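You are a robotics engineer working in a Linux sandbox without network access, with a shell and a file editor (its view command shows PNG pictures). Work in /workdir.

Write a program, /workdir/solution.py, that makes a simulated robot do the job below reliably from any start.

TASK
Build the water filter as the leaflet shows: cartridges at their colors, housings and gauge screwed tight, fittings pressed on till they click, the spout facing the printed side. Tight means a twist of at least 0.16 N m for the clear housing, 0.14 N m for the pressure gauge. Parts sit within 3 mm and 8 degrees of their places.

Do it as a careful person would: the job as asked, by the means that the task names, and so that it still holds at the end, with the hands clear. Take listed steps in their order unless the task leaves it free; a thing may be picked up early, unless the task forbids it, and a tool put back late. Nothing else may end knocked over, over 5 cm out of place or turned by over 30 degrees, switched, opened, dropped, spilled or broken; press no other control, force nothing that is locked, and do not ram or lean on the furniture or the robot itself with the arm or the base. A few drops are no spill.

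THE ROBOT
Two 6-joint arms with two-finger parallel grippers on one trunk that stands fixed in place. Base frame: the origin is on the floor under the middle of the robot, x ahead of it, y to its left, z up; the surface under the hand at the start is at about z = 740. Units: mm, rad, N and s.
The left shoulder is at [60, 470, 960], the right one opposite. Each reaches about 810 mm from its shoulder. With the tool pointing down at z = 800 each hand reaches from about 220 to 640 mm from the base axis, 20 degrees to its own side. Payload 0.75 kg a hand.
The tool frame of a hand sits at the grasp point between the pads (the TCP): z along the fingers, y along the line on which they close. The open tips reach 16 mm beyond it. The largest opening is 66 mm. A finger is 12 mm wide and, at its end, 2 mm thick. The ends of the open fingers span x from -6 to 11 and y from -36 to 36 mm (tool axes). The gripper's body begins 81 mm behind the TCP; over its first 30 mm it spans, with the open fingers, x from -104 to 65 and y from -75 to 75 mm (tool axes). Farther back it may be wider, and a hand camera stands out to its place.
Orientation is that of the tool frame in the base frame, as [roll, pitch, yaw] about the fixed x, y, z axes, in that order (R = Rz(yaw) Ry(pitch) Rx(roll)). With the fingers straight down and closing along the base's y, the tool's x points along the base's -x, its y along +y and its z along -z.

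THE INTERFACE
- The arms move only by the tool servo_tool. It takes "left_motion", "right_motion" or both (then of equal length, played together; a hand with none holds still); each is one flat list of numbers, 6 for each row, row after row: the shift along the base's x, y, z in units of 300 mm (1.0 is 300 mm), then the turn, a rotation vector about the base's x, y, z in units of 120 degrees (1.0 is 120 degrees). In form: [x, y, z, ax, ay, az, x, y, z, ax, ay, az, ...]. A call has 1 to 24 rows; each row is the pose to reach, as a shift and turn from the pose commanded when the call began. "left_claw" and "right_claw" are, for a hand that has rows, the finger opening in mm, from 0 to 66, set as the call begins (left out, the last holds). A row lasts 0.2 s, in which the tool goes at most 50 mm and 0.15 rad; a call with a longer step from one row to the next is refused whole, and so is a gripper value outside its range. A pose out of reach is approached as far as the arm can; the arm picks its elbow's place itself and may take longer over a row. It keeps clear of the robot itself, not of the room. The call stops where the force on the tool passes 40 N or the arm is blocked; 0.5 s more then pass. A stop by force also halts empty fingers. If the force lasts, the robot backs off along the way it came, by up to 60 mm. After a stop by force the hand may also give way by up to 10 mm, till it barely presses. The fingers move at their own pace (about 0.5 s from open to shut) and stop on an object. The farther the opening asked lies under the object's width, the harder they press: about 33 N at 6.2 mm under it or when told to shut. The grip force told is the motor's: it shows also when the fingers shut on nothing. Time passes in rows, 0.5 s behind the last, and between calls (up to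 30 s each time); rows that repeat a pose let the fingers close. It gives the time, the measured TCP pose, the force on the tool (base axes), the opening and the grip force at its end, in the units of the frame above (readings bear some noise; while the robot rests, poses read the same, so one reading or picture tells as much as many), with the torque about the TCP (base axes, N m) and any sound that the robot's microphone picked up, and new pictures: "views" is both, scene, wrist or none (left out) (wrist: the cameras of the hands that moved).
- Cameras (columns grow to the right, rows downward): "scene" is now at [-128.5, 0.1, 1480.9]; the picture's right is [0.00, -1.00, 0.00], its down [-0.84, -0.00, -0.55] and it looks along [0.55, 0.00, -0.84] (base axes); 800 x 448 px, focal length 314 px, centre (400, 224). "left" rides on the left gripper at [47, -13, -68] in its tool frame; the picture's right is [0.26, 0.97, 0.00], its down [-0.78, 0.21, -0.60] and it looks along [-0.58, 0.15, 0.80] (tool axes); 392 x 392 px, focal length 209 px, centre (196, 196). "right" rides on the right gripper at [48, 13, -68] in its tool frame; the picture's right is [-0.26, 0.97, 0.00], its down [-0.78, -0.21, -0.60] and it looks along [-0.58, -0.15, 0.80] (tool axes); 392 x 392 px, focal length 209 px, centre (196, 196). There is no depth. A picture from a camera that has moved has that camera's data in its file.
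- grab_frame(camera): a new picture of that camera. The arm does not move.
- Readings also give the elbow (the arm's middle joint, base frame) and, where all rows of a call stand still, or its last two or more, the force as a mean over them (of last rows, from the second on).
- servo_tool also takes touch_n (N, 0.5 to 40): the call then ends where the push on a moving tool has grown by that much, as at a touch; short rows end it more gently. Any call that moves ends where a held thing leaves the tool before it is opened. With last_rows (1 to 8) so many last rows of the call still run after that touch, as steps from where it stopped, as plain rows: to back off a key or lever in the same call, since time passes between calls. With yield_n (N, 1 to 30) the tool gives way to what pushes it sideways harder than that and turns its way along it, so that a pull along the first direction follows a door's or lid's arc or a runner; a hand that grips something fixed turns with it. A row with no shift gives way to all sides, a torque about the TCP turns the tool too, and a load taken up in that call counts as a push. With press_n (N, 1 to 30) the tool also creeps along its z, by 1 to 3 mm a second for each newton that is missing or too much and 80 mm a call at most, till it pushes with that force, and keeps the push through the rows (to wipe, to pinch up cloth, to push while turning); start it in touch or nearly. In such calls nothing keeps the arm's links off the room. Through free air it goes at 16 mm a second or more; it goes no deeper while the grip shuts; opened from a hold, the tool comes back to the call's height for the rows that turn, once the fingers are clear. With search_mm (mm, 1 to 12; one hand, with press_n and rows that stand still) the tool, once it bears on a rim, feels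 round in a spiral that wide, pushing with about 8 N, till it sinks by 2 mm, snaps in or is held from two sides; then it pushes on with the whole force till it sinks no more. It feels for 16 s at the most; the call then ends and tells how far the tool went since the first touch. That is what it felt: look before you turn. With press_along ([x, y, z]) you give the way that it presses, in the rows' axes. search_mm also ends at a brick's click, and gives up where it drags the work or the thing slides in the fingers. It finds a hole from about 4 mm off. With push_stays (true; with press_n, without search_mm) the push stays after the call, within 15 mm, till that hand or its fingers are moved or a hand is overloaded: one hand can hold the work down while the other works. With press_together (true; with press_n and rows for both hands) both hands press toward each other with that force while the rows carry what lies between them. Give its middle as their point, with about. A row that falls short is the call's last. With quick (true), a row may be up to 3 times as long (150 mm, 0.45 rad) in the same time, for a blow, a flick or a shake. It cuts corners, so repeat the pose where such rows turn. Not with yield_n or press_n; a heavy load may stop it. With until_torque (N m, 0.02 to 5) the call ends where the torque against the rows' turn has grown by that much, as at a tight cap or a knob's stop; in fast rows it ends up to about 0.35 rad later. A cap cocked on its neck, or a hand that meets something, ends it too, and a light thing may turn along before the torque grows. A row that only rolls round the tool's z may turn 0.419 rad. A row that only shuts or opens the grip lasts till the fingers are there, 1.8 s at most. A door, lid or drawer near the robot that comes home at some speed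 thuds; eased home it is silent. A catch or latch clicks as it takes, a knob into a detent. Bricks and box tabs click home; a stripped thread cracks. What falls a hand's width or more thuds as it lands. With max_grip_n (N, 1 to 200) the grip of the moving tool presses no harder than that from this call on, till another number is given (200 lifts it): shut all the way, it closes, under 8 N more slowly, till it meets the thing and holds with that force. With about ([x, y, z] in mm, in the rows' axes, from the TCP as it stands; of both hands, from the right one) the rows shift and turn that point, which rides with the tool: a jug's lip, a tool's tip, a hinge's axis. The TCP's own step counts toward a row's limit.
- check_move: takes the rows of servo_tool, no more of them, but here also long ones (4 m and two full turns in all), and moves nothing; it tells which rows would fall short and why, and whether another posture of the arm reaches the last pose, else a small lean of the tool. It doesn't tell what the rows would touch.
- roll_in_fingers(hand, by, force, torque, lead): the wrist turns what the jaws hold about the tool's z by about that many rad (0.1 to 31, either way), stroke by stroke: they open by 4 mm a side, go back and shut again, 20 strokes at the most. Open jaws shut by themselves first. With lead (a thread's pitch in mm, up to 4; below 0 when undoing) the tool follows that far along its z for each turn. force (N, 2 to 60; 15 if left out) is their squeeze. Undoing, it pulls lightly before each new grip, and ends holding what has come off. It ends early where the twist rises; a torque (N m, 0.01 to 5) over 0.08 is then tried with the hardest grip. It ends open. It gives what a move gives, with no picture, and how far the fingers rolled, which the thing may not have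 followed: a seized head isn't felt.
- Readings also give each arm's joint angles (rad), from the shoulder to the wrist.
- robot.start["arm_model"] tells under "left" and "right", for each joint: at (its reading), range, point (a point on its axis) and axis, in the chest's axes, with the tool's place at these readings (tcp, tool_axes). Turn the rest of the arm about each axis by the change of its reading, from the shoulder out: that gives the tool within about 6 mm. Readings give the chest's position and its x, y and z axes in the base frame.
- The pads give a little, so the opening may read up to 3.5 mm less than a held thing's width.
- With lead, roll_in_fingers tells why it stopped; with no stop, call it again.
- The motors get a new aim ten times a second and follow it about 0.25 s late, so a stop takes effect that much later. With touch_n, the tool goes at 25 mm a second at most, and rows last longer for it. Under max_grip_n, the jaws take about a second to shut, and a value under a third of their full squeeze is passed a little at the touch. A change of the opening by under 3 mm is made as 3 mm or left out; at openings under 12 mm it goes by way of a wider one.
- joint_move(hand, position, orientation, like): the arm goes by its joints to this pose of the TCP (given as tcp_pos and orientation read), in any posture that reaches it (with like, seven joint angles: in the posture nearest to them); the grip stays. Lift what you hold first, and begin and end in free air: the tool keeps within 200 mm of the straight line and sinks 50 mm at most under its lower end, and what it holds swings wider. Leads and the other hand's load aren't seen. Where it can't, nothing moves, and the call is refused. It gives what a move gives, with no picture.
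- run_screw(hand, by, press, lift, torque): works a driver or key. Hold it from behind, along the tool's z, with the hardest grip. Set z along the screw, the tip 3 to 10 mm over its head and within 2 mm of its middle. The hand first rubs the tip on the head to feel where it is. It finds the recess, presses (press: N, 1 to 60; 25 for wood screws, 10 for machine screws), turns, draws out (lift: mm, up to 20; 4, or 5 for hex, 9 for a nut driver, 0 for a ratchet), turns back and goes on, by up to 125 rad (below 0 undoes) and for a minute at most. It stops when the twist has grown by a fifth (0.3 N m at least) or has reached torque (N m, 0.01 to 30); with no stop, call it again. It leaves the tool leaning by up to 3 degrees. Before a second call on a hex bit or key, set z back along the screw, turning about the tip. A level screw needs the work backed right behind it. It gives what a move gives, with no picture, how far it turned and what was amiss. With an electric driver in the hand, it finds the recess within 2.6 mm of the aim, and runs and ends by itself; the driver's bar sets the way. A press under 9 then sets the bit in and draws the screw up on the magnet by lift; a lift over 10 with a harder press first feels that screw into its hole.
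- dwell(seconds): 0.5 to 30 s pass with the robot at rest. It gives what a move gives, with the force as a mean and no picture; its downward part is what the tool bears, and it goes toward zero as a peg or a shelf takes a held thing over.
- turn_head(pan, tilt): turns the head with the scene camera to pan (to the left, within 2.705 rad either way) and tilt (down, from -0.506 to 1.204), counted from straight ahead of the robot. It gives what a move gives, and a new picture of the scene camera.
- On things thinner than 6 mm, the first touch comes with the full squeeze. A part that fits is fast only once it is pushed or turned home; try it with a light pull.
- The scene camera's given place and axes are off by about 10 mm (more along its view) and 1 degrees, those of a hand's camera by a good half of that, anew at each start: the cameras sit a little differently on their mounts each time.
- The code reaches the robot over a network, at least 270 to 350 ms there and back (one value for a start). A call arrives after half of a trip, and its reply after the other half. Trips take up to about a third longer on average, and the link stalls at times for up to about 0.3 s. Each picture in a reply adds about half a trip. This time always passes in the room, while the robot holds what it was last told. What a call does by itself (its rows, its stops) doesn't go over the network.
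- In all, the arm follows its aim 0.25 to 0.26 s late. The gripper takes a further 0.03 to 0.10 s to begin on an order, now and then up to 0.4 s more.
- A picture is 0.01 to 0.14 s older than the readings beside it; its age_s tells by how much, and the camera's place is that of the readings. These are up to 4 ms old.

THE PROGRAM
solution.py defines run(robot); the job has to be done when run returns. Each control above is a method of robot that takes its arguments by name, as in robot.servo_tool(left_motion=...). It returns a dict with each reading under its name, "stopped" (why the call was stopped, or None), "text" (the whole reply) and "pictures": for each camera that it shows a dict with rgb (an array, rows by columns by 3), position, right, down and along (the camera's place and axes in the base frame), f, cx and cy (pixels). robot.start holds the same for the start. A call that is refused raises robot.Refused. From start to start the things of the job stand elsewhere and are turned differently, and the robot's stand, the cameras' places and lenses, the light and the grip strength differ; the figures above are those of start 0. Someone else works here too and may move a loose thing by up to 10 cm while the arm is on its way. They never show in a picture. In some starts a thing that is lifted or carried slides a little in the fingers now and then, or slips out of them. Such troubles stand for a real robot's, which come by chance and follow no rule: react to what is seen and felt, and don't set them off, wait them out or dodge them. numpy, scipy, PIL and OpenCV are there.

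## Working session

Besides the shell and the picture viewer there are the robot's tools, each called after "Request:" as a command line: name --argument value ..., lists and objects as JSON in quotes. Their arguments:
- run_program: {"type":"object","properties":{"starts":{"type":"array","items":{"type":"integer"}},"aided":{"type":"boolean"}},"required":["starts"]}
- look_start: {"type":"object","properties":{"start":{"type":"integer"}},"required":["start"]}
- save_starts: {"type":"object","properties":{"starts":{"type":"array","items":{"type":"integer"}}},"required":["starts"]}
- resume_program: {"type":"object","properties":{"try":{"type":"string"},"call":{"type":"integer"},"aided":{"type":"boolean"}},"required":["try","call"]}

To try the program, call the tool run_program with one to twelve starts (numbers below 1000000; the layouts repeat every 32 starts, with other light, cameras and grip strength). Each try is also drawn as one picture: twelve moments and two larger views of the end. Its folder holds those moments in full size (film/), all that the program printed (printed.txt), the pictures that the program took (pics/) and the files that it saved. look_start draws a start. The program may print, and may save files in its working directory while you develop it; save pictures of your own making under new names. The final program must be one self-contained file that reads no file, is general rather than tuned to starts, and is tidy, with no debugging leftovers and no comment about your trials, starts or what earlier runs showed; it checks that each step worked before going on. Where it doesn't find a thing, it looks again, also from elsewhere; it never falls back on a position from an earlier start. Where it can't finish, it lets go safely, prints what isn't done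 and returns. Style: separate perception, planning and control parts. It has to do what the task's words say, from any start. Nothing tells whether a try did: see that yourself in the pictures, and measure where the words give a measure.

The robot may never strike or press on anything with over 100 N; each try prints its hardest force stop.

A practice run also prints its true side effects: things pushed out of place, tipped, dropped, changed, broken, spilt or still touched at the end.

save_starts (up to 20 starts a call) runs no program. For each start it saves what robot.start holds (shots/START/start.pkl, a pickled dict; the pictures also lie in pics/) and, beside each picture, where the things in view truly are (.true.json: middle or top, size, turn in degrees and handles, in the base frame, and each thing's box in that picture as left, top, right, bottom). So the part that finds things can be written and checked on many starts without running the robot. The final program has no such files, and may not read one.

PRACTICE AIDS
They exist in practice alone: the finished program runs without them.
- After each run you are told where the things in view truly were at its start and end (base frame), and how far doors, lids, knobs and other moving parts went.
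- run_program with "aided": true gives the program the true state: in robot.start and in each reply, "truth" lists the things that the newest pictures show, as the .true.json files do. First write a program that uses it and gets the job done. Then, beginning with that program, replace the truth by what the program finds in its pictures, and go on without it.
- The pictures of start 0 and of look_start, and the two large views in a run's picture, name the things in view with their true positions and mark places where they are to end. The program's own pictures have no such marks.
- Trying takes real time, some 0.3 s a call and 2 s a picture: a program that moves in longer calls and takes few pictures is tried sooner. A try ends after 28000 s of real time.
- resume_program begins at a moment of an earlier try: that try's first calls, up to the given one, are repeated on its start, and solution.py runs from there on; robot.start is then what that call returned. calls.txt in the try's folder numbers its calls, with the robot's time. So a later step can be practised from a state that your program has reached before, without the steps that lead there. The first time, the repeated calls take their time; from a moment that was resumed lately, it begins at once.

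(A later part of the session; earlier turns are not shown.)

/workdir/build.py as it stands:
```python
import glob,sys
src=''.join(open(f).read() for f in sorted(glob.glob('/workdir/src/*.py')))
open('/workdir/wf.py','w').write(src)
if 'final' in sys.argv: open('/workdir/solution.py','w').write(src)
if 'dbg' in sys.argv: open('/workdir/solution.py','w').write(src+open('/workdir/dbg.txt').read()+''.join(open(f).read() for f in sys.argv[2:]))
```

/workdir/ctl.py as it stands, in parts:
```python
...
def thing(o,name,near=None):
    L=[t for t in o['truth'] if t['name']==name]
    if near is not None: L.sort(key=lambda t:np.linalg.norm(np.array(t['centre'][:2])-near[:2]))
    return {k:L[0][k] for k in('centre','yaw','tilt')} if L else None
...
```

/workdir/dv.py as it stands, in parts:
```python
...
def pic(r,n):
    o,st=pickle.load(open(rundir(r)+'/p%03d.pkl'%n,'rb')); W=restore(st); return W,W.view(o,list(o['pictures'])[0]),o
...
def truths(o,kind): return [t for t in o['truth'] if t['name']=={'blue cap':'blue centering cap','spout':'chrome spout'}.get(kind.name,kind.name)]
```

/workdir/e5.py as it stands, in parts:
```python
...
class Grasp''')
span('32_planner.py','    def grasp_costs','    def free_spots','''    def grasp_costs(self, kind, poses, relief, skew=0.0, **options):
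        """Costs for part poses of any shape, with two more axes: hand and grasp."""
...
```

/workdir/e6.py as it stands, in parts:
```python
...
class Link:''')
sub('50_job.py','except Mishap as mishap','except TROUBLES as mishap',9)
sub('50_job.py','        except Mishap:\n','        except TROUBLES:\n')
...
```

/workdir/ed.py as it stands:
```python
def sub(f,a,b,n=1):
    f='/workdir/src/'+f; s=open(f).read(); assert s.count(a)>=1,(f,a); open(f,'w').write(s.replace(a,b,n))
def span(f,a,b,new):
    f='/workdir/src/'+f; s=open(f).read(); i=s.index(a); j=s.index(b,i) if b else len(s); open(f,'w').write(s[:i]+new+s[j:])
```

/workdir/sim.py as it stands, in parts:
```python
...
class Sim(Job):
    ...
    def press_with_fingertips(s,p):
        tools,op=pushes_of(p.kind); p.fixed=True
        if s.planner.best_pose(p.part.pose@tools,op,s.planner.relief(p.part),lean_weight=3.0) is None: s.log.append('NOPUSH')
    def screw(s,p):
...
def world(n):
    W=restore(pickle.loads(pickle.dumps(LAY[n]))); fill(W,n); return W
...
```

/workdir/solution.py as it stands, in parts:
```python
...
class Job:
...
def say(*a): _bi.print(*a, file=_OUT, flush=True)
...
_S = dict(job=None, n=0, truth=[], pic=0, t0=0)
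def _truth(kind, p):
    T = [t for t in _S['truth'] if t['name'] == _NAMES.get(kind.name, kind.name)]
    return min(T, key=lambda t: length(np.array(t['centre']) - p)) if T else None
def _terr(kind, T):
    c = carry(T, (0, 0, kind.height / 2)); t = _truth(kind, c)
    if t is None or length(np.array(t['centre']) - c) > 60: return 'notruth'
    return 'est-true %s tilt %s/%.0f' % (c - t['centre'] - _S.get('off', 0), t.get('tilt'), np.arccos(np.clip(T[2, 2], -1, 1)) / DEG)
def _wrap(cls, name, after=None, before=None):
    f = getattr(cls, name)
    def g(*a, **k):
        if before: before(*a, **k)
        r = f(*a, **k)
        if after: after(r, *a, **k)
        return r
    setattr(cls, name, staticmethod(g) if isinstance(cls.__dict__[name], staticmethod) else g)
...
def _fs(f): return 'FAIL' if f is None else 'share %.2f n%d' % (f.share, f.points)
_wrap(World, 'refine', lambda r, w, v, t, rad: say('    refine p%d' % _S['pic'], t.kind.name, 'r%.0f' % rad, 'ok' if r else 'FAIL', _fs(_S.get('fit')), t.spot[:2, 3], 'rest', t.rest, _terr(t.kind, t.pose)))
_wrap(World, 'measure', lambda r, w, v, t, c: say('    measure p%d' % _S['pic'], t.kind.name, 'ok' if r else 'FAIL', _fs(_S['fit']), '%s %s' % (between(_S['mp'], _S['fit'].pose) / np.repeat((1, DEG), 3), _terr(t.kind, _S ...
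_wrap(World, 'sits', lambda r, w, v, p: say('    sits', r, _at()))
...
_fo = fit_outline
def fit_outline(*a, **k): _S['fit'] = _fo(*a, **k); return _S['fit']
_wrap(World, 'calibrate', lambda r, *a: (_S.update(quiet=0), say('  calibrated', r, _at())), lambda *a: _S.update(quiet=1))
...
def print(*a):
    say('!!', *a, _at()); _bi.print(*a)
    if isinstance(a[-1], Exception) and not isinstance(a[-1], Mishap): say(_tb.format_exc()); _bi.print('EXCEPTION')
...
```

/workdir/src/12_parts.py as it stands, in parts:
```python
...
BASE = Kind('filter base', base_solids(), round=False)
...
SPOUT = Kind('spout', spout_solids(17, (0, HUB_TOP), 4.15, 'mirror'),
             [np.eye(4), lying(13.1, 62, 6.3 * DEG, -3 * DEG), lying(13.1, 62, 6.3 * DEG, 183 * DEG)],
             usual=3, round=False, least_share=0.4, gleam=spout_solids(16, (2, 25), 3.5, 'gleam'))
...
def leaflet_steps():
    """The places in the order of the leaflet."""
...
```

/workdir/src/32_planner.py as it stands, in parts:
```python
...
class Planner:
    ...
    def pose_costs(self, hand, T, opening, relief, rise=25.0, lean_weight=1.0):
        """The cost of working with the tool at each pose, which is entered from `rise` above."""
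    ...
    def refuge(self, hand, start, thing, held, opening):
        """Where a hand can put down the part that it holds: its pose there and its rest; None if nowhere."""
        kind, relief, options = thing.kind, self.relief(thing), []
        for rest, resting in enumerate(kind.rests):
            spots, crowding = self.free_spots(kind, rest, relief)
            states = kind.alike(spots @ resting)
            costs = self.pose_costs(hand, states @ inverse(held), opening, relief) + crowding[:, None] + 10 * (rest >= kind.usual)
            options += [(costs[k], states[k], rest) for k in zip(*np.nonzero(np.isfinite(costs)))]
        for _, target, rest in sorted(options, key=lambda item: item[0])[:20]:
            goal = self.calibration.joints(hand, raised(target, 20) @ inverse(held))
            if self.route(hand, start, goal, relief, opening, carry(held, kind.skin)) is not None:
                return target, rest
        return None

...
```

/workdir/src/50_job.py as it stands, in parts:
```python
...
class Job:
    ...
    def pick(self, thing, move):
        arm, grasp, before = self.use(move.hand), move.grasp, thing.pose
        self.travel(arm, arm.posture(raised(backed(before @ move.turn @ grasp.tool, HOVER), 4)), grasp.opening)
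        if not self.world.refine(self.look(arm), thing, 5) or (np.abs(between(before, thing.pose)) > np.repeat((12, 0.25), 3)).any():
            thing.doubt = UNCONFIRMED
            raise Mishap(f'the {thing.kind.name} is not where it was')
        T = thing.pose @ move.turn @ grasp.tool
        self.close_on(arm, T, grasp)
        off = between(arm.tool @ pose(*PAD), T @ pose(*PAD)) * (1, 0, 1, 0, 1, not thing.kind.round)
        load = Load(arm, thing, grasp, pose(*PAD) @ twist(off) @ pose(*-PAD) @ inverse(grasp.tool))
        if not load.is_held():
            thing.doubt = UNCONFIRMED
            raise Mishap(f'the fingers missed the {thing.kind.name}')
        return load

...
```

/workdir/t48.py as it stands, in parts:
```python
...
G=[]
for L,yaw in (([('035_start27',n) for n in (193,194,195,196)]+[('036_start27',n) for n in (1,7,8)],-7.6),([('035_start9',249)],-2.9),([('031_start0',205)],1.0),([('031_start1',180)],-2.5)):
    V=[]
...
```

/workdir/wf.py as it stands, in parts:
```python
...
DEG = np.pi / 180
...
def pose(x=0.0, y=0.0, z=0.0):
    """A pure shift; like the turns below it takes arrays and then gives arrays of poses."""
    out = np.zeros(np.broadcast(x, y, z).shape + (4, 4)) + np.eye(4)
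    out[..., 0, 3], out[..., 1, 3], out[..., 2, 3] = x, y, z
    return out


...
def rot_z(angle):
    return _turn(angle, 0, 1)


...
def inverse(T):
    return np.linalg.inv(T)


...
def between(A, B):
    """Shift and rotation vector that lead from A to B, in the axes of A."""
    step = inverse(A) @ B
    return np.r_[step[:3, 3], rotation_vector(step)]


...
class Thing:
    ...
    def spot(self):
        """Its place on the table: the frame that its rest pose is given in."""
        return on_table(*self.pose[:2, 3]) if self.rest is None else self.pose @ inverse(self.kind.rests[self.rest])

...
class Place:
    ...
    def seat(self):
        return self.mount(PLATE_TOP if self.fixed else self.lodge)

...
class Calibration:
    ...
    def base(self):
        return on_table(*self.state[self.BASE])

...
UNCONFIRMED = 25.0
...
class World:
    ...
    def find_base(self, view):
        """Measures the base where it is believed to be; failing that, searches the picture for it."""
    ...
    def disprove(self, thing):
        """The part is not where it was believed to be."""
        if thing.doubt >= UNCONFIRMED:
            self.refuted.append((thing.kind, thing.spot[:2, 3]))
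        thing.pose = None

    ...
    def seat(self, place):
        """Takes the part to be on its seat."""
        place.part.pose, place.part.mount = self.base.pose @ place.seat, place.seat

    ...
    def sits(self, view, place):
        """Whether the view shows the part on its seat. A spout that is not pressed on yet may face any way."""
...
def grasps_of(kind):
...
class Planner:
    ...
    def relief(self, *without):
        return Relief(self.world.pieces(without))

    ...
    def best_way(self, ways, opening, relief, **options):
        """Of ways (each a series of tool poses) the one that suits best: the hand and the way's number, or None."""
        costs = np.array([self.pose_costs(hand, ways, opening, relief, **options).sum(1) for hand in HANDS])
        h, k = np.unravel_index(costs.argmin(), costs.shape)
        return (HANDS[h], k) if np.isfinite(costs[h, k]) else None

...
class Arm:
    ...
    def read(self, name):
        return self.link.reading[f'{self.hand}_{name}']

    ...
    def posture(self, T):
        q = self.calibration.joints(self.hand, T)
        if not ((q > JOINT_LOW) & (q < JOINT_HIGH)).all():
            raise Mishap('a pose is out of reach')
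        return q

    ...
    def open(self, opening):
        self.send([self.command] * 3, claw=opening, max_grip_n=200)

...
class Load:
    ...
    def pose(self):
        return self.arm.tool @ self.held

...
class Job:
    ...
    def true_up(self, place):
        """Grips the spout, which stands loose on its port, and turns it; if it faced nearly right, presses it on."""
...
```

```bash
cd /workdir; python3 - <<'E'
from ed import *
sub('50_job.py',"""                thing.doubt = UNCONFIRMED
                self.world.disprove(thing)
""","""                thing.doubt = UNCONFIRMED
""")
sub('32_planner.py',"""            costs = self.pose_costs(hand, states @ inverse(held), opening, relief) + crowding[:, None] + 10 * (rest >= kind.usual)
""","""            costs = self.pose_costs(hand, states @ inverse(held), opening, relief) + crowding[:, None]
            costs += 10 * (rest >= kind.usual)
""")
E
sed -i 's/s.planner.best_pose(p.part.pose@tools,/s.planner.best_way(p.part.pose@tools[:,None],/' sim.py
sed -i 's/lambda r, w, v, t, c: say(.    measure/lambda r, w, v, t, *c: say('"'"'    measure/; s/lambda w, v, t, c: _S.update(mp=t.pose)/lambda w, v, t, *c: _S.update(mp=t.pose)/' dbg.txt; grep -n "'measure'" dbg.txt; python3 lint.py | grep -v "unused local"; cat sim.py
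cat > t69.py <<'E'
from dv import *
for r,n in [('038_start61',229),('035_start27',194),('035_start27',195),('035_start27',196)]:
    W,v,o=pic(r,n); W.find_base(v); P=leaflet_steps()[-1]; P.part=[t for t in W.parts if t.kind is SPOUT][0]
    t0=time.time(); ok=W.sits(v,P); s=truths(o,SPOUT); b=truths(o,BASE)
    print(r,n,ok,between(P.seat,P.part.mount)/np.repeat((1,DEG),3),(s[0]['yaw']-b[0]['yaw']+180)%360-180,'%.1fs'%(time.time()-t0))
E
python3 t69.py
```

```text
45:_wrap(World, 'measure', lambda r, w, v, t, *c: say('    measure p%d' % _S['pic'], t.kind.name, 'ok' if r else 'FAIL', _fs(_S['fit']), '%s %s' % (between(_S['mp'], _S['fit'].pose) / np.repeat((1, DEG), 3), _terr(t.kind, _S['fit'].pose))), lambda w, v, t, *c: _S.update(mp=t.pose))
attrs? {'simplices', 'as_euler', 'from_euler', 'from_matrix', 'as_matrix', 'Refused', 'equations', 'as_rotvec'}
long [1595]
from dv import *
import json
from types import SimpleNamespace as NS
LAY=pickle.load(open('layouts.pkl','rb'))
def fill(W,s):
    if s==13: [t for t in W.parts if t.kind is SPOUT][0].pose=None
    T=[t for f in glob.glob(f'runs/03*_start{s}/p00*.pkl') for t in pickle.load(open(f,'rb'))[0].get('truth',[])]
    if s==13: T=[t for l in data(13)[2:] for t in l['o']['truth']]
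    for th in W.missing():
        for t in truths({'truth':T},th.kind):
            if all(o.pose is None or length(o.spot[:2,3]-t['centre'][:2])>25 for o in W.parts):
                th.rest=int(th.kind.usual>1); th.pose=on_table(*t['centre'][:2],t['yaw']*DEG)@th.kind.rests[th.rest]; th.doubt=3; break
class Sim(Job):
    def __init__(s,W):
        s.world=W; s.planner=Planner(W); s.places=leaflet_steps(); s.link=NS(clicked=False); s.log=[]; s.n=0
        s.arms={h:NS(hand=h,q=PARKED[h],width=66) for h in HANDS}
        for a in s.arms.values(): a.follow=lambda way,claw=None,a=a: setattr(a,'q',way[-1])
    def posture(s,h,T):
        q=s.world.calibration.joints(h,T)
        if not ((q>JOINT_LOW)&(q<JOINT_HIGH)).all(): raise Mishap('reach')
        return q
    def survey(s): return True
    def take_stock(s): s.recover()
    def recover(s):
        for a in s.arms.values():
            try: s.park(a)
            except Mishap: s.log.append('NOPARK'); a.q=PARKED[a.hand]
    def park(s,a):
        if not s.is_parked(a): s.travel(a,PARKED[a.hand])
    def scout(s,t,m):
        q=s.planner.lookout(m.hand,t.pose@m.turn@m.grasp.tool,t)
        if q is None: s.log.append('nolook:'+t.kind.name)
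        else: s.travel(s.use(m.hand),q,66)
    def pick(s,t,m):
        a=s.use(m.hand); T=t.pose@m.turn@m.grasp.tool
        s.travel(a,s.posture(m.hand,raised(backed(T,HOVER),4)),m.grasp.opening); a.q=s.posture(m.hand,T); a.width=m.grasp.width; s.n+=1
        s.log.append('%s:%s%.0f>%s'%(t.kind.name.split()[-1][:4],m.hand[0],m.cost,m.rest)); return Load(a,t,m.grasp,inverse(m.grasp.tool))
    def put_down(s,l,T,rest):
        a=l.arm; s.travel(a,s.posture(a.hand,raised(l.tool_for(T),20)),load=l); l.thing.pose,l.thing.rest=T,rest
        sp=l.thing.spot; l.thing.pose=on_table(*sp[:2,3],heading(sp))@l.thing.kind.rests[rest]; a.q=s.posture(a.hand,backed(l.tool_for(T),HOVER)); a.width=l.grasp.opening
    def insert(s,l,p,turn):
        a=l.arm; s.travel(a,s.posture(a.hand,raised(l.tool_for(s.opening_of(p)@turn),15)),load=l)
        p.part,l.thing.mount=l.thing,p.seat; s.world.move_base(0,0); a.width=l.grasp.opening
        a.q=s.posture(a.hand,backed(l.tool_for(s.world.base.pose@p.mount(p.release)@turn),HOVER))
    def get_rid_of(s,l): pass
    def drag(s,way,h,g): s.world.move_base(0,0,way[-1]); s.log.append('drag')
    def verify(s,p):
        p.seen=True
        if len(s.planner.outlooks(carry(p.part.pose,p.kind.middle),200,35*DEG,2))<2: s.log.append('NOVIEW')
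    def press_with_fingertips(s,p):
        tools,op=pushes_of(p.kind); p.fixed=True
        if s.planner.best_way(p.part.pose@tools[:,None],op,s.planner.relief(p.part),lean_weight=3.0) is None: s.log.append('NOPUSH')
    def screw(s,p):
        h,op=SCREW_GRIPS[p.kind]; f=s.planner.screwing(carry(s.world.base.pose,(*p.xy,h)),op,s.planner.relief(p.part))
        if f is None: raise Mishap('no screw')
        p.fixed=True; p.part.mount=p.seat; s.world.move_base(0,0); s.log.append('s%d'%((f[2]-f[1])/DEG))
def world(n):
    W=restore(pickle.loads(pickle.dumps(LAY[n]))); fill(W,n); return W
if __name__=='__main__':
    for n in map(int,sys.argv[1:]):
        t0=time.time(); W=world(n); print('==',n,[t.kind.name for t in W.missing()]); j=Sim(W); j.run(); print('  ',j.n,' '.join(j.log),'%.0fs'%(time.time()-t0),flush=True)
038_start61 229 True [ 0.06  0.44 -0.44 -0.54  0.46 45.39] 45.0 3.9s
035_start27 194 True [-0.1  -0.03 -0.76  0.02  0.1  -8.92] -8.0 3.7s
035_start27 195 True [ 0.02 -0.09 -0.77 -0.41 -0.17 -8.49] -8.0 4.0s
035_start27 196 True [-0.06  0.06 -0.46  0.54  0.02 -7.26] -8.0 3.4s
```

```bash
cd /workdir; python3 - <<'E'
s=open('dbg.txt').read()
i=s.index("_wrap(World, 'measure',"); j=s.index("\n",i)
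s=s[:i]+"""_wrap(World, 'measure', lambda r, w, v, t, *c: say('    measure p%d' % _S['pic'], t.kind.name, 'ok' if r else 'FAIL', _fs(max(_S['fits'], key=lambda f: f.points * (1 - .45 / max(f.share, .01)))), '%s %s' % (between(_S['mp'], t.pose) / np.repeat((1, DEG), 3), _terr(t.kind, t.pose))), lambda w, v, t, *c: _S.update(mp=t.pose, fits=[]))"""+s[j:]
s=s.replace("_S['fit'] = _fo(*a, **k); return","_S['fit'] = _fo(*a, **k); _S['fits'] = _S.get('fits', [])[-40:] + [_S['fit']]; return")
s=s.replace("'ok' if r else 'FAIL', _fs(_S.get('fit')), t.spot[:2, 3], 'rest', t.rest, _terr(t.kind, t.pose)))","'ok' if r else 'FAIL', _fs(max(_S['fits'], key=lambda f: f.share)), t.spot[:2, 3], 'rest', t.rest, _terr(t.kind, t.pose)), lambda *a: _S.update(fits=[]))")
s=s.replace("""    return 'est-true %s tilt %s/%.0f' % (c - t['centre'] - _S.get('off', 0), t.get('tilt'), np.arccos(np.clip(T[2, 2], -1, 1)) / DEG)""",
"""    b = _truth(BASE, c)
    yaw = ' Tyaw %.0f' % ((t['yaw'] - b['yaw'] + 180) % 360 - 180) if b and not kind.round else ''
    return 'est-true %s tilt %s/%.0f' % (c - t['centre'] - _S.get('off', 0), t.get('tilt'), np.arccos(np.clip(T[2, 2], -1, 1)) / DEG) + yaw""")
open('dbg.txt','w').write(s)
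s=open('sim.py').read()
s=s.replace("    def screw(s,p):","""    def true_up(s,p):
        G=[g for g in grasps_of(SPOUT) if g.final]; p.fixed=True
        ways=s.world.base.pose@p.seat@rot_z(np.array([-.05,0.05]))@np.array([[g.tool] for g in G])
        f=s.planner.best_way(ways,56,s.planner.relief(p.part))
        s.log.append('NOTRUE' if f is None else 'q2=%.0f'%(s.posture(f[0],ways[f[1],0])[1]/DEG))
    def screw(s,p):""")
open('sim.py','w').write(s)
E
sed -n 1595p wf.py; python3 sim.py 29 18 2>&1 | cut -c1-400
```

```text
                continue
== 29 []
The filter is built.
   25 cap:r3>0 cap:r3>0 drag elbo:r6>0 elbo:r0>None cap:r1>None knob:r1>None gaug:r0>None s300 seal:l0>None seal:l0>None seal:l1>None cart:l1>None cart:l0>None cart:l0>None cap:r1>None cap:l1>None cap:l1>None hous:r5>0 hous:r0>None s300 hous:r6>0 hous:r1>None s300 hous:r7>1 hous:r5>0 hous:l0>None s300 spou:r31>0 spou:l8>None q2=64 66s
== 18 []
The filter is built.
   22 drag elbo:r10>2 elbo:r5>0 elbo:l0>None cap:r1>None knob:r0>None gaug:r1>None s300 seal:l1>None seal:l1>None seal:l2>None cart:l0>None cart:l0>None cart:l0>None cap:l1>None cap:l1>None cap:l2>None hous:r5>0 hous:l1>None s300 hous:r6>0 hous:l0>None s300 hous:r6>0 hous:r0>None s300 spou:r8>None q2=27 64s
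```

```bash
cd /workdir; sed -n 1596p wf.py
python3 build.py dbg
```

```text
            ends = np.vstack([part for way in (up, down) for part in (np.linspace(way[-2], way[-1], 8), way[way[:, 4] == MOST_WRIST_BEND])])
```

Request:
run_program --starts '[82,33,34,35,37,38,40,43,44,45,47,48]' --aided true

```text
start 82: the program ran to its end; ended at 1048 s after 520 calls; force stops 0; side effects: none; picture: runs/039_start82/film.png
truly, at the start (base frame, mm): filter base middle [403.0, 4.0, 775.0], turned -123.0 degrees; rubber seal middle [206.0, 203.0, 744.0], turned -3.0 degrees; white cartridge middle [338.0, 284.0, 785.0], turned 60.0 degrees; blue centering cap middle [214.0, -25.0, 748.0], turned 171.0 degrees; rubber seal middle [257.0, 261.0, 744.0], turned 36.0 degrees; black cartridge middle [632.0, 289.0, 785.0], turned -89.0 degrees; blue centering cap middle [425.0, 334.0, 748.0], turned -12.0 degrees; rubber seal middle [239.0, 341.0, 744.0], turned 107.0 degrees; orange cartridge middle [456.0, 213.0, 785.0], turned -163.0 degrees; blue centering cap middle [319.0, 410.0, 748.0], turned -113.0 degrees; inlet elbow middle [217.0, -197.0, 749.0], turned 145.0 degrees; red port cap middle [242.0, -323.0, 749.0], turned 11.0 degrees; green flow knob middle [387.0, -233.0, 751.0], turned -61.0 degrees; pressure gauge middle [316.0, -249.0, 756.0], turned -32.0 degrees; clear housing middle [534.0, -264.0, 768.0], turned -90.0 degrees; clear housing middle [460.0, -316.0, 805.0], turned -87.0 degrees
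truly, at the end (base frame, mm): filter base middle [338.0, 50.0, 775.0], turned -93.0 degrees; white cartridge middle [338.0, 284.0, 785.0], turned 60.0 degrees; blue centering cap middle [214.0, -25.0, 748.0], turned 171.0 degrees; rubber seal middle [371.0, 136.0, 785.0], turned -12.0 degrees; blue centering cap middle [425.0, 334.0, 748.0], turned -12.0 degrees; rubber seal middle [239.0, 341.0, 744.0], turned 107.0 degrees; orange cartridge middle [456.0, 213.0, 785.0], turned -163.0 degrees; blue centering cap middle [319.0, 410.0, 748.0], turned -113.0 degrees; inlet elbow middle [302.0, 185.0, 781.0], turned -92.0 degrees; red port cap middle [294.0, 52.0, 776.0], turned -84.0 degrees; green flow knob middle [291.0, -9.0, 777.0], turned -94.0 degrees; pressure gauge middle [298.0, 114.0, 782.0], turned 174.0 degrees; clear housing middle [534.0, -264.0, 768.0], turned -90.0 degrees; clear housing middle [460.0, -316.0, 805.0], turned -87.0 degrees; clear housing middle [567.0, -433.0, 768.0], turned 49.0 degrees; chrome spout middle [398.0, -444.0, 752.0], turned -3.0 degrees
Mishap: the inlet elbow is not where it was
CRASH

start 33: the program ran to its end; ended at 858 s after 417 calls; force stops 0; side effects: none; picture: runs/039_start33/film.png
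truly, at the start (base frame, mm): filter base middle [479.0, -22.0, 775.0], turned 90.0 degrees; rubber seal middle [359.0, 66.0, 744.0], turned -109.0 degrees; white cartridge middle [670.0, 236.0, 785.0], turned -91.0 degrees; blue centering cap middle [622.0, 14.0, 748.0], turned 171.0 degrees; rubber seal middle [412.0, 159.0, 744.0], turned -4.0 degrees; black cartridge middle [638.0, 518.0, 785.0], turned -148.0 degrees; blue centering cap middle [506.0, 291.0, 748.0], turned 7.0 degrees; rubber seal middle [359.0, 215.0, 744.0], turned 110.0 degrees; orange cartridge middle [526.0, 219.0, 785.0], turned 51.0 degrees; blue centering cap middle [630.0, 370.0, 748.0], turned 87.0 degrees; inlet elbow middle [341.0, -77.0, 749.0], turned 48.0 degrees; red port cap middle [455.0, -232.0, 749.0], turned -111.0 degrees; green flow knob middle [346.0, 2.0, 751.0], turned 5.0 degrees; pressure gauge middle [579.0, -228.0, 756.0], turned 129.0 degrees; clear housing middle [633.0, -125.0, 768.0], turned 176.0 degrees; clear housing middle [728.0, -257.0, 768.0], turned -133.0 degrees
truly, at the end (base frame, mm): filter base middle [378.0, -24.0, 775.0], turned 88.0 degrees; rubber seal middle [346.0, -111.0, 785.0], turned -66.0 degrees; white cartridge middle [670.0, 236.0, 785.0], turned -91.0 degrees; blue centering cap middle [622.0, 14.0, 748.0], turned 171.0 degrees; rubber seal middle [412.0, 159.0, 744.0], turned -4.0 degrees; black cartridge middle [638.0, 518.0, 785.0], turned -148.0 degrees; blue centering cap middle [506.0, 291.0, 748.0], turned 7.0 degrees; rubber seal middle [359.0, 215.0, 744.0], turned 110.0 degrees; orange cartridge middle [526.0, 219.0, 785.0], turned 51.0 degrees; blue centering cap middle [630.0, 370.0, 748.0], turned 87.0 degrees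; inlet elbow middle [416.0, -158.0, 781.0], turned 86.0 degrees; red port cap middle [422.0, -26.0, 776.0], turned -69.0 degrees; green flow knob middle [425.0, 36.0, 777.0], turned -42.0 degrees; pressure gauge middle [419.0, -88.0, 782.0], turned 156.0 degrees; clear housing middle [633.0, -125.0, 768.0], turned 176.0 degrees; clear housing middle [728.0, -257.0, 768.0], turned -133.0 degrees
CRASH

start 34: the program ran to its end; ended at 1188 s after 597 calls; force stops 0; side effects: none; picture: runs/039_start34/film.png
truly, at the start (base frame, mm): filter base middle [483.0, 32.0, 775.0], turned -11.0 degrees; rubber seal middle [337.0, 189.0, 744.0], turned 138.0 degrees; white cartridge middle [437.0, 535.0, 785.0], turned 54.0 degrees; blue centering cap middle [479.0, 275.0, 748.0], turned 50.0 degrees; rubber seal middle [399.0, 189.0, 744.0], turned 178.0 degrees; black cartridge middle [661.0, 556.0, 785.0], turned -9.0 degrees; blue centering cap middle [363.0, 299.0, 748.0], turned 68.0 degrees; rubber seal middle [547.0, 668.0, 744.0], turned 33.0 degrees; orange cartridge middle [619.0, 349.0, 785.0], turned 136.0 degrees; blue centering cap middle [323.0, 569.0, 748.0], turned -141.0 degrees; inlet elbow middle [459.0, 207.0, 749.0], turned -16.0 degrees; red port cap middle [292.0, -270.0, 749.0], turned -154.0 degrees; green flow knob middle [323.0, -192.0, 751.0], turned -170.0 degrees; pressure gauge middle [435.0, -111.0, 756.0], turned -16.0 degrees; clear housing middle [706.0, -150.0, 768.0], turned 137.0 degrees; clear housing middle [545.0, -154.0, 768.0], turned -75.0 degrees
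truly, at the end (base frame, mm): filter base middle [392.0, 42.0, 775.0], turned 59.0 degrees; rubber seal middle [337.0, 189.0, 744.0], turned 138.0 degrees; blue centering cap middle [479.0, 275.0, 748.0], turned 50.0 degrees; rubber seal middle [323.0, -20.0, 785.0], turned 145.0 degrees; black cartridge middle [661.0, 556.0, 785.0], turned -9.0 degrees; blue centering cap middle [363.0, 299.0, 748.0], turned 68.0 degrees; rubber seal middle [547.0, 668.0, 744.0], turned 33.0 degrees; orange cartridge middle [619.0, 349.0, 785.0], turned 136.0 degrees; blue centering cap middle [323.0, 569.0, 748.0], turned -141.0 degrees; inlet elbow middle [363.0, -94.0, 781.0], turned 58.0 degrees; red port cap middle [430.0, 20.0, 776.0], turned 71.0 degrees; green flow knob middle [462.0, 73.0, 777.0], turned 85.0 degrees; pressure gauge middle [399.0, -34.0, 782.0], turned -32.0 degrees; clear housing middle [706.0, -150.0, 768.0], turned 137.0 degrees; clear housing middle [545.0, -154.0, 768.0], turned -75.0 degrees; clear housing middle [534.0, -375.0, 768.0], turned 36.0 degrees
Mishap: the rubber seal is not where it was
CRASH

start 35: the program ran to its end; ended at 1026 s after 494 calls; force stops 0; side effects: none; picture: runs/039_start35/film.png
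truly, at the start (base frame, mm): filter base middle [429.0, -41.0, 775.0], turned 175.0 degrees; rubber seal middle [589.0, 182.0, 744.0], turned -179.0 degrees; white cartridge middle [389.0, 231.0, 785.0], turned -54.0 degrees; blue centering cap middle [269.0, 103.0, 748.0], turned 14.0 degrees; rubber seal middle [426.0, 349.0, 744.0], turned -48.0 degrees; black cartridge middle [266.0, 304.0, 785.0], turned 88.0 degrees; blue centering cap middle [523.0, 255.0, 748.0], turned -27.0 degrees; rubber seal middle [272.0, 230.0, 744.0], turned 73.0 degrees; orange cartridge middle [497.0, 165.0, 785.0], turned -12.0 degrees; blue centering cap middle [518.0, 345.0, 748.0], turned -41.0 degrees; inlet elbow middle [361.0, -155.0, 749.0], turned -10.0 degrees; red port cap middle [245.0, -256.0, 749.0], turned 28.0 degrees; green flow knob middle [288.0, -187.0, 751.0], turned -142.0 degrees; pressure gauge middle [502.0, -337.0, 756.0], turned -65.0 degrees; clear housing middle [554.0, -209.0, 768.0], turned 50.0 degrees; clear housing middle [651.0, -329.0, 768.0], turned -170.0 degrees
truly, at the end (base frame, mm): filter base middle [326.0, 10.0, 775.0], turned 98.0 degrees; white cartridge middle [389.0, 231.0, 785.0], turned -54.0 degrees; rubber seal middle [311.0, -81.0, 785.0], turned 47.0 degrees; black cartridge middle [266.0, 304.0, 785.0], turned 88.0 degrees; rubber seal middle [272.0, 230.0, 744.0], turned 73.0 degrees; orange cartridge middle [497.0, 165.0, 785.0], turned -12.0 degrees; blue centering cap middle [518.0, 345.0, 748.0], turned -41.0 degrees; inlet elbow middle [388.0, -115.0, 781.0], turned 97.0 degrees; red port cap middle [370.0, 16.0, 776.0], turned -65.0 degrees; green flow knob middle [361.0, 78.0, 777.0], turned 61.0 degrees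; pressure gauge middle [378.0, -45.0, 782.0], turned -43.0 degrees; clear housing middle [554.0, -209.0, 768.0], turned 50.0 degrees; clear housing middle [651.0, -329.0, 768.0], turned -170.0 degrees; clear housing middle [591.0, -437.0, 768.0], turned 156.0 degrees; chrome spout middle [372.0, -416.0, 752.0], turned -110.0 degrees
Mishap: the red port cap is not where it was
CRASH

start 37: the program ran to its end; ended at 847 s after 426 calls; force stops 0; side effects: none; picture: runs/039_start37/film.png
truly, at the start (base frame, mm): filter base middle [498.0, 158.0, 775.0], turned 88.0 degrees; rubber seal middle [306.0, 224.0, 744.0], turned -114.0 degrees; white cartridge middle [578.0, 425.0, 785.0], turned 167.0 degrees; blue centering cap middle [426.0, 389.0, 748.0], turned -157.0 degrees; rubber seal middle [341.0, 329.0, 744.0], turned 37.0 degrees; black cartridge middle [668.0, 489.0, 785.0], turned 129.0 degrees; blue centering cap middle [373.0, 159.0, 748.0], turned 98.0 degrees; rubber seal middle [336.0, 428.0, 744.0], turned 52.0 degrees; orange cartridge middle [661.0, 291.0, 785.0], turned 37.0 degrees; blue centering cap middle [382.0, 543.0, 748.0], turned 109.0 degrees; inlet elbow middle [292.0, 95.0, 749.0], turned 75.0 degrees; red port cap middle [371.0, 74.0, 749.0], turned 23.0 degrees; green flow knob middle [379.0, -3.0, 751.0], turned 65.0 degrees; pressure gauge middle [403.0, -75.0, 756.0], turned -178.0 degrees; clear housing middle [587.0, -69.0, 768.0], turned -158.0 degrees; clear housing middle [644.0, -173.0, 768.0], turned 175.0 degrees
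truly, at the end (base frame, mm): filter base middle [496.0, 249.0, 775.0], turned 65.0 degrees; rubber seal middle [433.0, 181.0, 785.0], turned -110.0 degrees; white cartridge middle [578.0, 425.0, 785.0], turned 167.0 degrees; blue centering cap middle [426.0, 389.0, 748.0], turned -157.0 degrees; rubber seal middle [341.0, 329.0, 744.0], turned 37.0 degrees; black cartridge middle [668.0, 489.0, 785.0], turned 129.0 degrees; blue centering cap middle [547.0, 602.0, 748.0], turned 158.0 degrees; rubber seal middle [336.0, 428.0, 744.0], turned 52.0 degrees; orange cartridge middle [661.0, 291.0, 785.0], turned 37.0 degrees; blue centering cap middle [382.0, 543.0, 748.0], turned 109.0 degrees; inlet elbow middle [480.0, 110.0, 781.0], turned 65.0 degrees; green flow knob middle [561.0, 287.0, 777.0], turned 100.0 degrees; pressure gauge middle [510.0, 174.0, 782.0], turned -143.0 degrees; clear housing middle [587.0, -69.0, 768.0], turned -158.0 degrees; clear housing middle [644.0, -173.0, 768.0], turned 175.0 degrees; clear housing middle [629.0, -302.0, 768.0], turned -30.0 degrees
CRASH

start 38: the program ran to its end; ended at 954 s after 513 calls; force stops 0; side effects: none; picture: runs/039_start38/film.png
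truly, at the start (base frame, mm): filter base middle [370.0, -18.0, 775.0], turned 120.0 degrees; rubber seal middle [370.0, 363.0, 744.0], turned -166.0 degrees; white cartridge middle [366.0, 208.0, 785.0], turned -15.0 degrees; blue centering cap middle [281.0, 256.0, 748.0], turned 158.0 degrees; rubber seal middle [347.0, 288.0, 744.0], turned -158.0 degrees; black cartridge middle [507.0, 336.0, 785.0], turned 95.0 degrees; blue centering cap middle [461.0, 193.0, 748.0], turned 64.0 degrees; rubber seal middle [470.0, 469.0, 744.0], turned 118.0 degrees; orange cartridge middle [585.0, 136.0, 785.0], turned 163.0 degrees; blue centering cap middle [629.0, 341.0, 748.0], turned -168.0 degrees; inlet elbow middle [262.0, -286.0, 749.0], turned 101.0 degrees; red port cap middle [360.0, -450.0, 749.0], turned 6.0 degrees; green flow knob middle [485.0, -419.0, 751.0], turned 44.0 degrees; pressure gauge middle [326.0, -313.0, 756.0], turned -70.0 degrees; clear housing middle [547.0, -230.0, 768.0], turned 0.0 degrees; clear housing middle [498.0, -310.0, 768.0], turned 167.0 degrees
truly, at the end (base frame, mm): filter base middle [366.0, -11.0, 775.0], turned 50.0 degrees; white cartridge middle [366.0, 208.0, 785.0], turned -15.0 degrees; blue centering cap middle [281.0, 256.0, 748.0], turned 158.0 degrees; rubber seal middle [347.0, 288.0, 744.0], turned -158.0 degrees; black cartridge middle [507.0, 336.0, 785.0], turned 95.0 degrees; blue centering cap middle [461.0, 193.0, 748.0], turned 64.0 degrees; rubber seal middle [288.0, -60.0, 785.0], turned 111.0 degrees; orange cartridge middle [585.0, 136.0, 785.0], turned 163.0 degrees; blue centering cap middle [629.0, 341.0, 748.0], turned -168.0 degrees; inlet elbow middle [314.0, -141.0, 781.0], turned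 49.0 degrees; red port cap middle [400.0, -39.0, 776.0], turned 92.0 degrees; green flow knob middle [440.0, 8.0, 777.0], turned 80.0 degrees; pressure gauge middle [360.0, -87.0, 782.0], turned -50.0 degrees; clear housing middle [547.0, -230.0, 768.0], turned 0.0 degrees; clear housing middle [498.0, -310.0, 768.0], turned 167.0 degrees; clear housing middle [591.0, -436.0, 768.0], turned 176.0 degrees
CRASH

start 40: the program ran to its end; ended at 844 s after 439 calls; force stops 0; side effects: none; picture: runs/039_start40/film.png
truly, at the start (base frame, mm): filter base middle [491.0, 57.0, 775.0], turned 69.0 degrees; rubber seal middle [566.0, 282.0, 744.0], turned 41.0 degrees; white cartridge middle [485.0, 462.0, 785.0], turned -145.0 degrees; blue centering cap middle [317.0, 204.0, 748.0], turned -58.0 degrees; rubber seal middle [355.0, 334.0, 744.0], turned 176.0 degrees; black cartridge middle [580.0, 454.0, 785.0], turned 36.0 degrees; blue centering cap middle [272.0, 131.0, 748.0], turned 2.0 degrees; rubber seal middle [353.0, 537.0, 744.0], turned -151.0 degrees; orange cartridge middle [536.0, 380.0, 785.0], turned -95.0 degrees; blue centering cap middle [449.0, 577.0, 748.0], turned 34.0 degrees; inlet elbow middle [323.0, -194.0, 749.0], turned -139.0 degrees; red port cap middle [456.0, -394.0, 749.0], turned -125.0 degrees; green flow knob middle [253.0, 49.0, 751.0], turned -13.0 degrees; pressure gauge middle [393.0, -188.0, 756.0], turned 56.0 degrees; clear housing middle [489.0, -167.0, 805.0], turned 11.0 degrees; clear housing middle [640.0, -219.0, 768.0], turned -177.0 degrees
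truly, at the end (base frame, mm): filter base middle [364.0, 31.0, 775.0], turned 59.0 degrees; rubber seal middle [566.0, 282.0, 744.0], turned 41.0 degrees; blue centering cap middle [317.0, 204.0, 748.0], turned -58.0 degrees; rubber seal middle [294.0, -29.0, 785.0], turned 126.0 degrees; black cartridge middle [580.0, 454.0, 785.0], turned 36.0 degrees; blue centering cap middle [272.0, 131.0, 748.0], turned 2.0 degrees; rubber seal middle [353.0, 537.0, 744.0], turned -151.0 degrees; orange cartridge middle [536.0, 380.0, 785.0], turned -95.0 degrees; inlet elbow middle [332.0, -105.0, 781.0], turned 58.0 degrees; red port cap middle [401.0, 8.0, 776.0], turned 66.0 degrees; green flow knob middle [433.0, 61.0, 777.0], turned 120.0 degrees; pressure gauge middle [369.0, -45.0, 782.0], turned -51.0 degrees; clear housing middle [489.0, -167.0, 805.0], turned 11.0 degrees; clear housing middle [640.0, -219.0, 768.0], turned -177.0 degrees; clear housing middle [601.0, -382.0, 768.0], turned 65.0 degrees; chrome spout middle [382.0, -297.0, 752.0], turned 178.0 degrees
CRASH

start 43: the program ran to its end; ended at 1148 s after 584 calls; force stops 0; side effects: none; picture: runs/039_start43/film.png
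truly, at the start (base frame, mm): filter base middle [437.0, 0.0, 775.0], turned -87.0 degrees; rubber seal middle [489.0, 236.0, 744.0], turned -36.0 degrees; white cartridge middle [511.0, 328.0, 785.0], turned -73.0 degrees; blue centering cap middle [294.0, 42.0, 748.0], turned -155.0 degrees; rubber seal middle [360.0, 383.0, 744.0], turned 121.0 degrees; black cartridge middle [643.0, 368.0, 785.0], turned -64.0 degrees; blue centering cap middle [329.0, 311.0, 748.0], turned 173.0 degrees; rubber seal middle [610.0, 206.0, 744.0], turned 156.0 degrees; orange cartridge middle [380.0, 224.0, 785.0], turned 110.0 degrees; blue centering cap middle [437.0, 407.0, 748.0], turned 148.0 degrees; inlet elbow middle [462.0, -448.0, 749.0], turned 168.0 degrees; red port cap middle [315.0, -232.0, 749.0], turned -159.0 degrees; green flow knob middle [298.0, -66.0, 751.0], turned 132.0 degrees; pressure gauge middle [382.0, -241.0, 756.0], turned 165.0 degrees; clear housing middle [559.0, -135.0, 768.0], turned 140.0 degrees; clear housing middle [502.0, -348.0, 768.0], turned 41.0 degrees
truly, at the end (base frame, mm): filter base middle [381.0, 167.0, 775.0], turned -67.0 degrees; rubber seal middle [489.0, 236.0, 744.0], turned -36.0 degrees; white cartridge middle [511.0, 328.0, 785.0], turned -73.0 degrees; blue centering cap middle [294.0, 42.0, 748.0], turned -155.0 degrees; rubber seal middle [373.0, 259.0, 785.0], turned 106.0 degrees; black cartridge middle [643.0, 368.0, 785.0], turned -64.0 degrees; rubber seal middle [610.0, 206.0, 744.0], turned 156.0 degrees; orange cartridge middle [366.0, 601.0, 785.0], turned 124.0 degrees; blue centering cap middle [437.0, 407.0, 748.0], turned 148.0 degrees; inlet elbow middle [290.0, 273.0, 781.0], turned -69.0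 degrees; red port cap middle [341.0, 150.0, 776.0], turned -2.0 degrees; green flow knob middle [365.0, 93.0, 777.0], turned 154.0 degrees; pressure gauge middle [317.0, 208.0, 782.0], turned -97.0 degrees; clear housing middle [560.0, -135.0, 769.0], turned 140.0 degrees; clear housing middle [502.0, -348.0, 768.0], turned 41.0 degrees; clear housing middle [682.0, -374.0, 768.0], turned 72.0 degrees
CRASH

start 44: the program ran to its end; ended at 1010 s after 503 calls; force stops 0; side effects: none; picture: runs/039_start44/film.png
truly, at the start (base frame, mm): filter base middle [455.0, 50.0, 775.0], turned -90.0 degrees; rubber seal middle [347.0, -11.0, 744.0], turned 79.0 degrees; white cartridge middle [445.0, 393.0, 785.0], turned 5.0 degrees; blue centering cap middle [596.0, 29.0, 748.0], turned 140.0 degrees; rubber seal middle [258.0, 240.0, 744.0], turned 80.0 degrees; black cartridge middle [632.0, 392.0, 785.0], turned 63.0 degrees; blue centering cap middle [409.0, 481.0, 748.0], turned -38.0 degrees; rubber seal middle [387.0, 366.0, 744.0], turned 141.0 degrees; orange cartridge middle [458.0, 286.0, 785.0], turned -87.0 degrees; blue centering cap middle [285.0, 151.0, 748.0], turned 33.0 degrees; inlet elbow middle [241.0, -100.0, 749.0], turned 78.0 degrees; red port cap middle [260.0, -272.0, 749.0], turned -22.0 degrees; green flow knob middle [661.0, -337.0, 751.0], turned 57.0 degrees; pressure gauge middle [309.0, -212.0, 756.0], turned 94.0 degrees; clear housing middle [527.0, -164.0, 768.0], turned 161.0 degrees; clear housing middle [456.0, -282.0, 768.0], turned -23.0 degrees
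truly, at the end (base frame, mm): filter base middle [419.0, 182.0, 775.0], turned -73.0 degrees; rubber seal middle [420.0, 274.0, 785.0], turned 117.0 degrees; white cartridge middle [445.0, 393.0, 785.0], turned 5.0 degrees; blue centering cap middle [329.0, 599.0, 748.0], turned 80.0 degrees; rubber seal middle [258.0, 240.0, 744.0], turned 80.0 degrees; black cartridge middle [632.0, 392.0, 785.0], turned 63.0 degrees; blue centering cap middle [409.0, 481.0, 748.0], turned -38.0 degrees; rubber seal middle [387.0, 366.0, 744.0], turned 141.0 degrees; orange cartridge middle [600.0, 597.0, 785.0], turned -41.0 degrees; blue centering cap middle [285.0, 151.0, 748.0], turned 33.0 degrees; inlet elbow middle [337.0, 295.0, 781.0], turned -72.0 degrees; red port cap middle [377.0, 168.0, 776.0], turned -48.0 degrees; green flow knob middle [396.0, 109.0, 777.0], turned 101.0 degrees; pressure gauge middle [358.0, 228.0, 782.0], turned 38.0 degrees; clear housing middle [527.0, -164.0, 768.0], turned 161.0 degrees; clear housing middle [456.0, -282.0, 768.0], turned -23.0 degrees
CRASH

start 45: the program ran to its end; ended at 1247 s after 640 calls; force stops 0; side effects: none; picture: runs/039_start45/film.png
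truly, at the start (base frame, mm): filter base middle [505.0, 0.0, 775.0], turned -90.0 degrees; rubber seal middle [378.0, 120.0, 744.0], turned 35.0 degrees; white cartridge middle [529.0, 258.0, 785.0], turned -161.0 degrees; blue centering cap middle [382.0, 7.0, 748.0], turned -123.0 degrees; rubber seal middle [403.0, 201.0, 744.0], turned -11.0 degrees; black cartridge middle [378.0, 386.0, 785.0], turned 106.0 degrees; blue centering cap middle [609.0, 351.0, 748.0], turned 56.0 degrees; rubber seal middle [540.0, 330.0, 744.0], turned -35.0 degrees; orange cartridge middle [629.0, 185.0, 785.0], turned -150.0 degrees; blue centering cap middle [356.0, 493.0, 748.0], turned 4.0 degrees; inlet elbow middle [292.0, -77.0, 749.0], turned 74.0 degrees; red port cap middle [378.0, -189.0, 749.0], turned 29.0 degrees; green flow knob middle [382.0, -253.0, 751.0], turned -82.0 degrees; pressure gauge middle [480.0, -298.0, 756.0], turned -81.0 degrees; clear housing middle [590.0, -223.0, 768.0], turned -116.0 degrees; clear housing middle [499.0, -227.0, 805.0], turned -80.0 degrees
truly, at the end (base frame, mm): filter base middle [346.0, 141.0, 775.0], turned -94.0 degrees; rubber seal middle [380.0, 227.0, 785.0], turned 38.0 degrees; white cartridge middle [529.0, 258.0, 785.0], turned -161.0 degrees; blue centering cap middle [522.0, 479.0, 748.0], turned -77.0 degrees; rubber seal middle [296.0, 598.0, 744.0], turned 49.0 degrees; black cartridge middle [378.0, 386.0, 785.0], turned 106.0 degrees; orange cartridge middle [629.0, 185.0, 785.0], turned -150.0 degrees; blue centering cap middle [356.0, 493.0, 748.0], turned 4.0 degrees; inlet elbow middle [312.0, 277.0, 781.0], turned -93.0 degrees; red port cap middle [302.0, 144.0, 776.0], turned -155.0 degrees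; green flow knob middle [297.0, 83.0, 777.0], turned -56.0 degrees; pressure gauge middle [307.0, 206.0, 782.0], turned -99.0 degrees; clear housing middle [590.0, -223.0, 768.0], turned -116.0 degrees; clear housing middle [499.0, -227.0, 805.0], turned -80.0 degrees; clear housing middle [705.0, -371.0, 768.0], turned -116.0 degrees; chrome spout middle [409.0, -489.0, 752.0], turned -67.0 degrees
Mishap: the pressure gauge is not where it was
Mishap: no pressure gauge is in sight
CRASH

start 47: the program ran to its end; ended at 938 s after 476 calls; force stops 0; side effects: none; picture: runs/039_start47/film.png
truly, at the start (base frame, mm): filter base middle [389.0, 25.0, 775.0], turned -85.0 degrees; rubber seal middle [254.0, 138.0, 744.0], turned 90.0 degrees; white cartridge middle [489.0, 358.0, 785.0], turned 5.0 degrees; blue centering cap middle [249.0, -38.0, 748.0], turned -164.0 degrees; rubber seal middle [338.0, 282.0, 744.0], turned -156.0 degrees; black cartridge middle [516.0, 516.0, 785.0], turned 87.0 degrees; blue centering cap middle [428.0, 237.0, 748.0], turned 22.0 degrees; rubber seal middle [283.0, 376.0, 744.0], turned -114.0 degrees; orange cartridge middle [519.0, 253.0, 785.0], turned -68.0 degrees; blue centering cap middle [235.0, 82.0, 748.0], turned 88.0 degrees; inlet elbow middle [239.0, -187.0, 749.0], turned 96.0 degrees; red port cap middle [528.0, -24.0, 749.0], turned 28.0 degrees; green flow knob middle [532.0, -200.0, 751.0], turned -150.0 degrees; pressure gauge middle [354.0, -305.0, 756.0], turned 163.0 degrees; clear housing middle [423.0, -221.0, 768.0], turned 173.0 degrees; clear housing middle [535.0, -363.0, 768.0], turned -43.0 degrees
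truly, at the end (base frame, mm): filter base middle [370.0, 25.0, 775.0], turned -82.0 degrees; rubber seal middle [254.0, 138.0, 744.0], turned 90.0 degrees; white cartridge middle [489.0, 358.0, 785.0], turned 5.0 degrees; blue centering cap middle [249.0, -38.0, 748.0], turned -164.0 degrees; rubber seal middle [386.0, 116.0, 785.0], turned -162.0 degrees; black cartridge middle [516.0, 516.0, 785.0], turned 87.0 degrees; blue centering cap middle [428.0, 237.0, 748.0], turned 22.0 degrees; rubber seal middle [283.0, 376.0, 744.0], turned -114.0 degrees; orange cartridge middle [519.0, 253.0, 785.0], turned -68.0 degrees; blue centering cap middle [235.0, 82.0, 748.0], turned 88.0 degrees; inlet elbow middle [309.0, 150.0, 781.0], turned -80.0 degrees; red port cap middle [327.0, 19.0, 776.0], turned 35.0 degrees; green flow knob middle [335.0, -42.0, 777.0], turned -142.0 degrees; pressure gauge middle [318.0, 80.0, 782.0], turned -175.0 degrees; clear housing middle [423.0, -221.0, 768.0], turned 173.0 degrees; clear housing middle [535.0, -363.0, 768.0], turned -43.0 degrees
CRASH

start 48: the program ran to its end; ended at 1052 s after 525 calls; force stops 0; side effects: none; picture: runs/039_start48/film.png
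truly, at the start (base frame, mm): filter base middle [459.0, 88.0, 775.0], turned -59.0 degrees; rubber seal middle [268.0, 98.0, 744.0], turned 179.0 degrees; white cartridge middle [370.0, 440.0, 785.0], turned -162.0 degrees; blue centering cap middle [287.0, 511.0, 748.0], turned 72.0 degrees; rubber seal middle [375.0, 293.0, 744.0], turned -5.0 degrees; black cartridge middle [497.0, 390.0, 785.0], turned 89.0 degrees; blue centering cap middle [362.0, 538.0, 748.0], turned -109.0 degrees; rubber seal middle [508.0, 461.0, 744.0], turned -54.0 degrees; orange cartridge middle [471.0, 305.0, 785.0], turned -40.0 degrees; blue centering cap middle [286.0, 440.0, 748.0], turned 83.0 degrees; inlet elbow middle [369.0, -379.0, 749.0], turned 102.0 degrees; red port cap middle [392.0, -117.0, 749.0], turned -99.0 degrees; green flow knob middle [267.0, 40.0, 751.0], turned -132.0 degrees; pressure gauge middle [304.0, -170.0, 756.0], turned 56.0 degrees; clear housing middle [624.0, -130.0, 768.0], turned 6.0 degrees; clear housing middle [667.0, -224.0, 768.0], turned -179.0 degrees
truly, at the end (base frame, mm): filter base middle [401.0, 187.0, 775.0], turned -55.0 degrees; rubber seal middle [268.0, 98.0, 744.0], turned 179.0 degrees; white cartridge middle [370.0, 440.0, 785.0], turned -162.0 degrees; blue centering cap middle [287.0, 511.0, 748.0], turned 72.0 degrees; rubber seal middle [373.0, 276.0, 785.0], turned 88.0 degrees; black cartridge middle [497.0, 390.0, 785.0], turned 89.0 degrees; blue centering cap middle [362.0, 538.0, 748.0], turned -109.0 degrees; rubber seal middle [508.0, 461.0, 744.0], turned -54.0 degrees; orange cartridge middle [471.0, 305.0, 785.0], turned -40.0 degrees; blue centering cap middle [286.0, 440.0, 748.0], turned 83.0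 degrees; inlet elbow middle [289.0, 271.0, 781.0], turned -55.0 degrees; red port cap middle [365.0, 162.0, 776.0], turned 30.0 degrees; green flow knob middle [400.0, 111.0, 777.0], turned -142.0 degrees; pressure gauge middle [329.0, 213.0, 782.0], turned -132.0 degrees; clear housing middle [624.0, -130.0, 768.0], turned 6.0 degrees; clear housing middle [667.0, -224.0, 768.0], turned -179.0 degrees
Mishap: stopped in row 8 (right hand): the held thing left the tool; the commanded pose is now the measured one
CRASH
```

```bash
cd /workdir; tail -25 runs/039_start33/t.txt | cut -c1-220; grep -h "Error" runs/039_*/t.txt | sort | uniq -c
```

```text
    ~~~~~~~^^
  File "solution.py", line 2069, in run
    if not self.persist(lambda: self.advance(place), 10) and place.part is None:
           ~~~~~~~~~~~~^^^^^^^^^^^^^^^^^^^^^^^^^^^^^^^^^
  File "solution.py", line 2080, in persist
    if step():
       ~~~~^^
  File "solution.py", line 2069, in <lambda>
    if not self.persist(lambda: self.advance(place), 10) and place.part is None:
                                ~~~~~~~~~~~~^^^^^^^
  File "solution.py", line 2596, in g
    r = f(*a, **k)
  File "solution.py", line 2378, in advance
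    self.verify(place)
    ~~~~~~~~~~~^^^^^^^
  File "solution.py", line 2474, in verify
    place.seen = world.sits(view, place)
                 ~~~~~~~~~~^^^^^^^^^^^^^
  File "solution.py", line 2596, in g
    r = f(*a, **k)
  File "solution.py", line 1213, in sits
    error = between(place.seat, thing.mount @ rot_z(place.turn_left * swivels))
                                                    ~~~~~~~~~~~~~~~~^~~~~~~~~
TypeError: can't multiply sequence by non-int of type 'numpy.float64'

     12 TypeError: can't multiply sequence by non-int of type 'numpy.float64'
```

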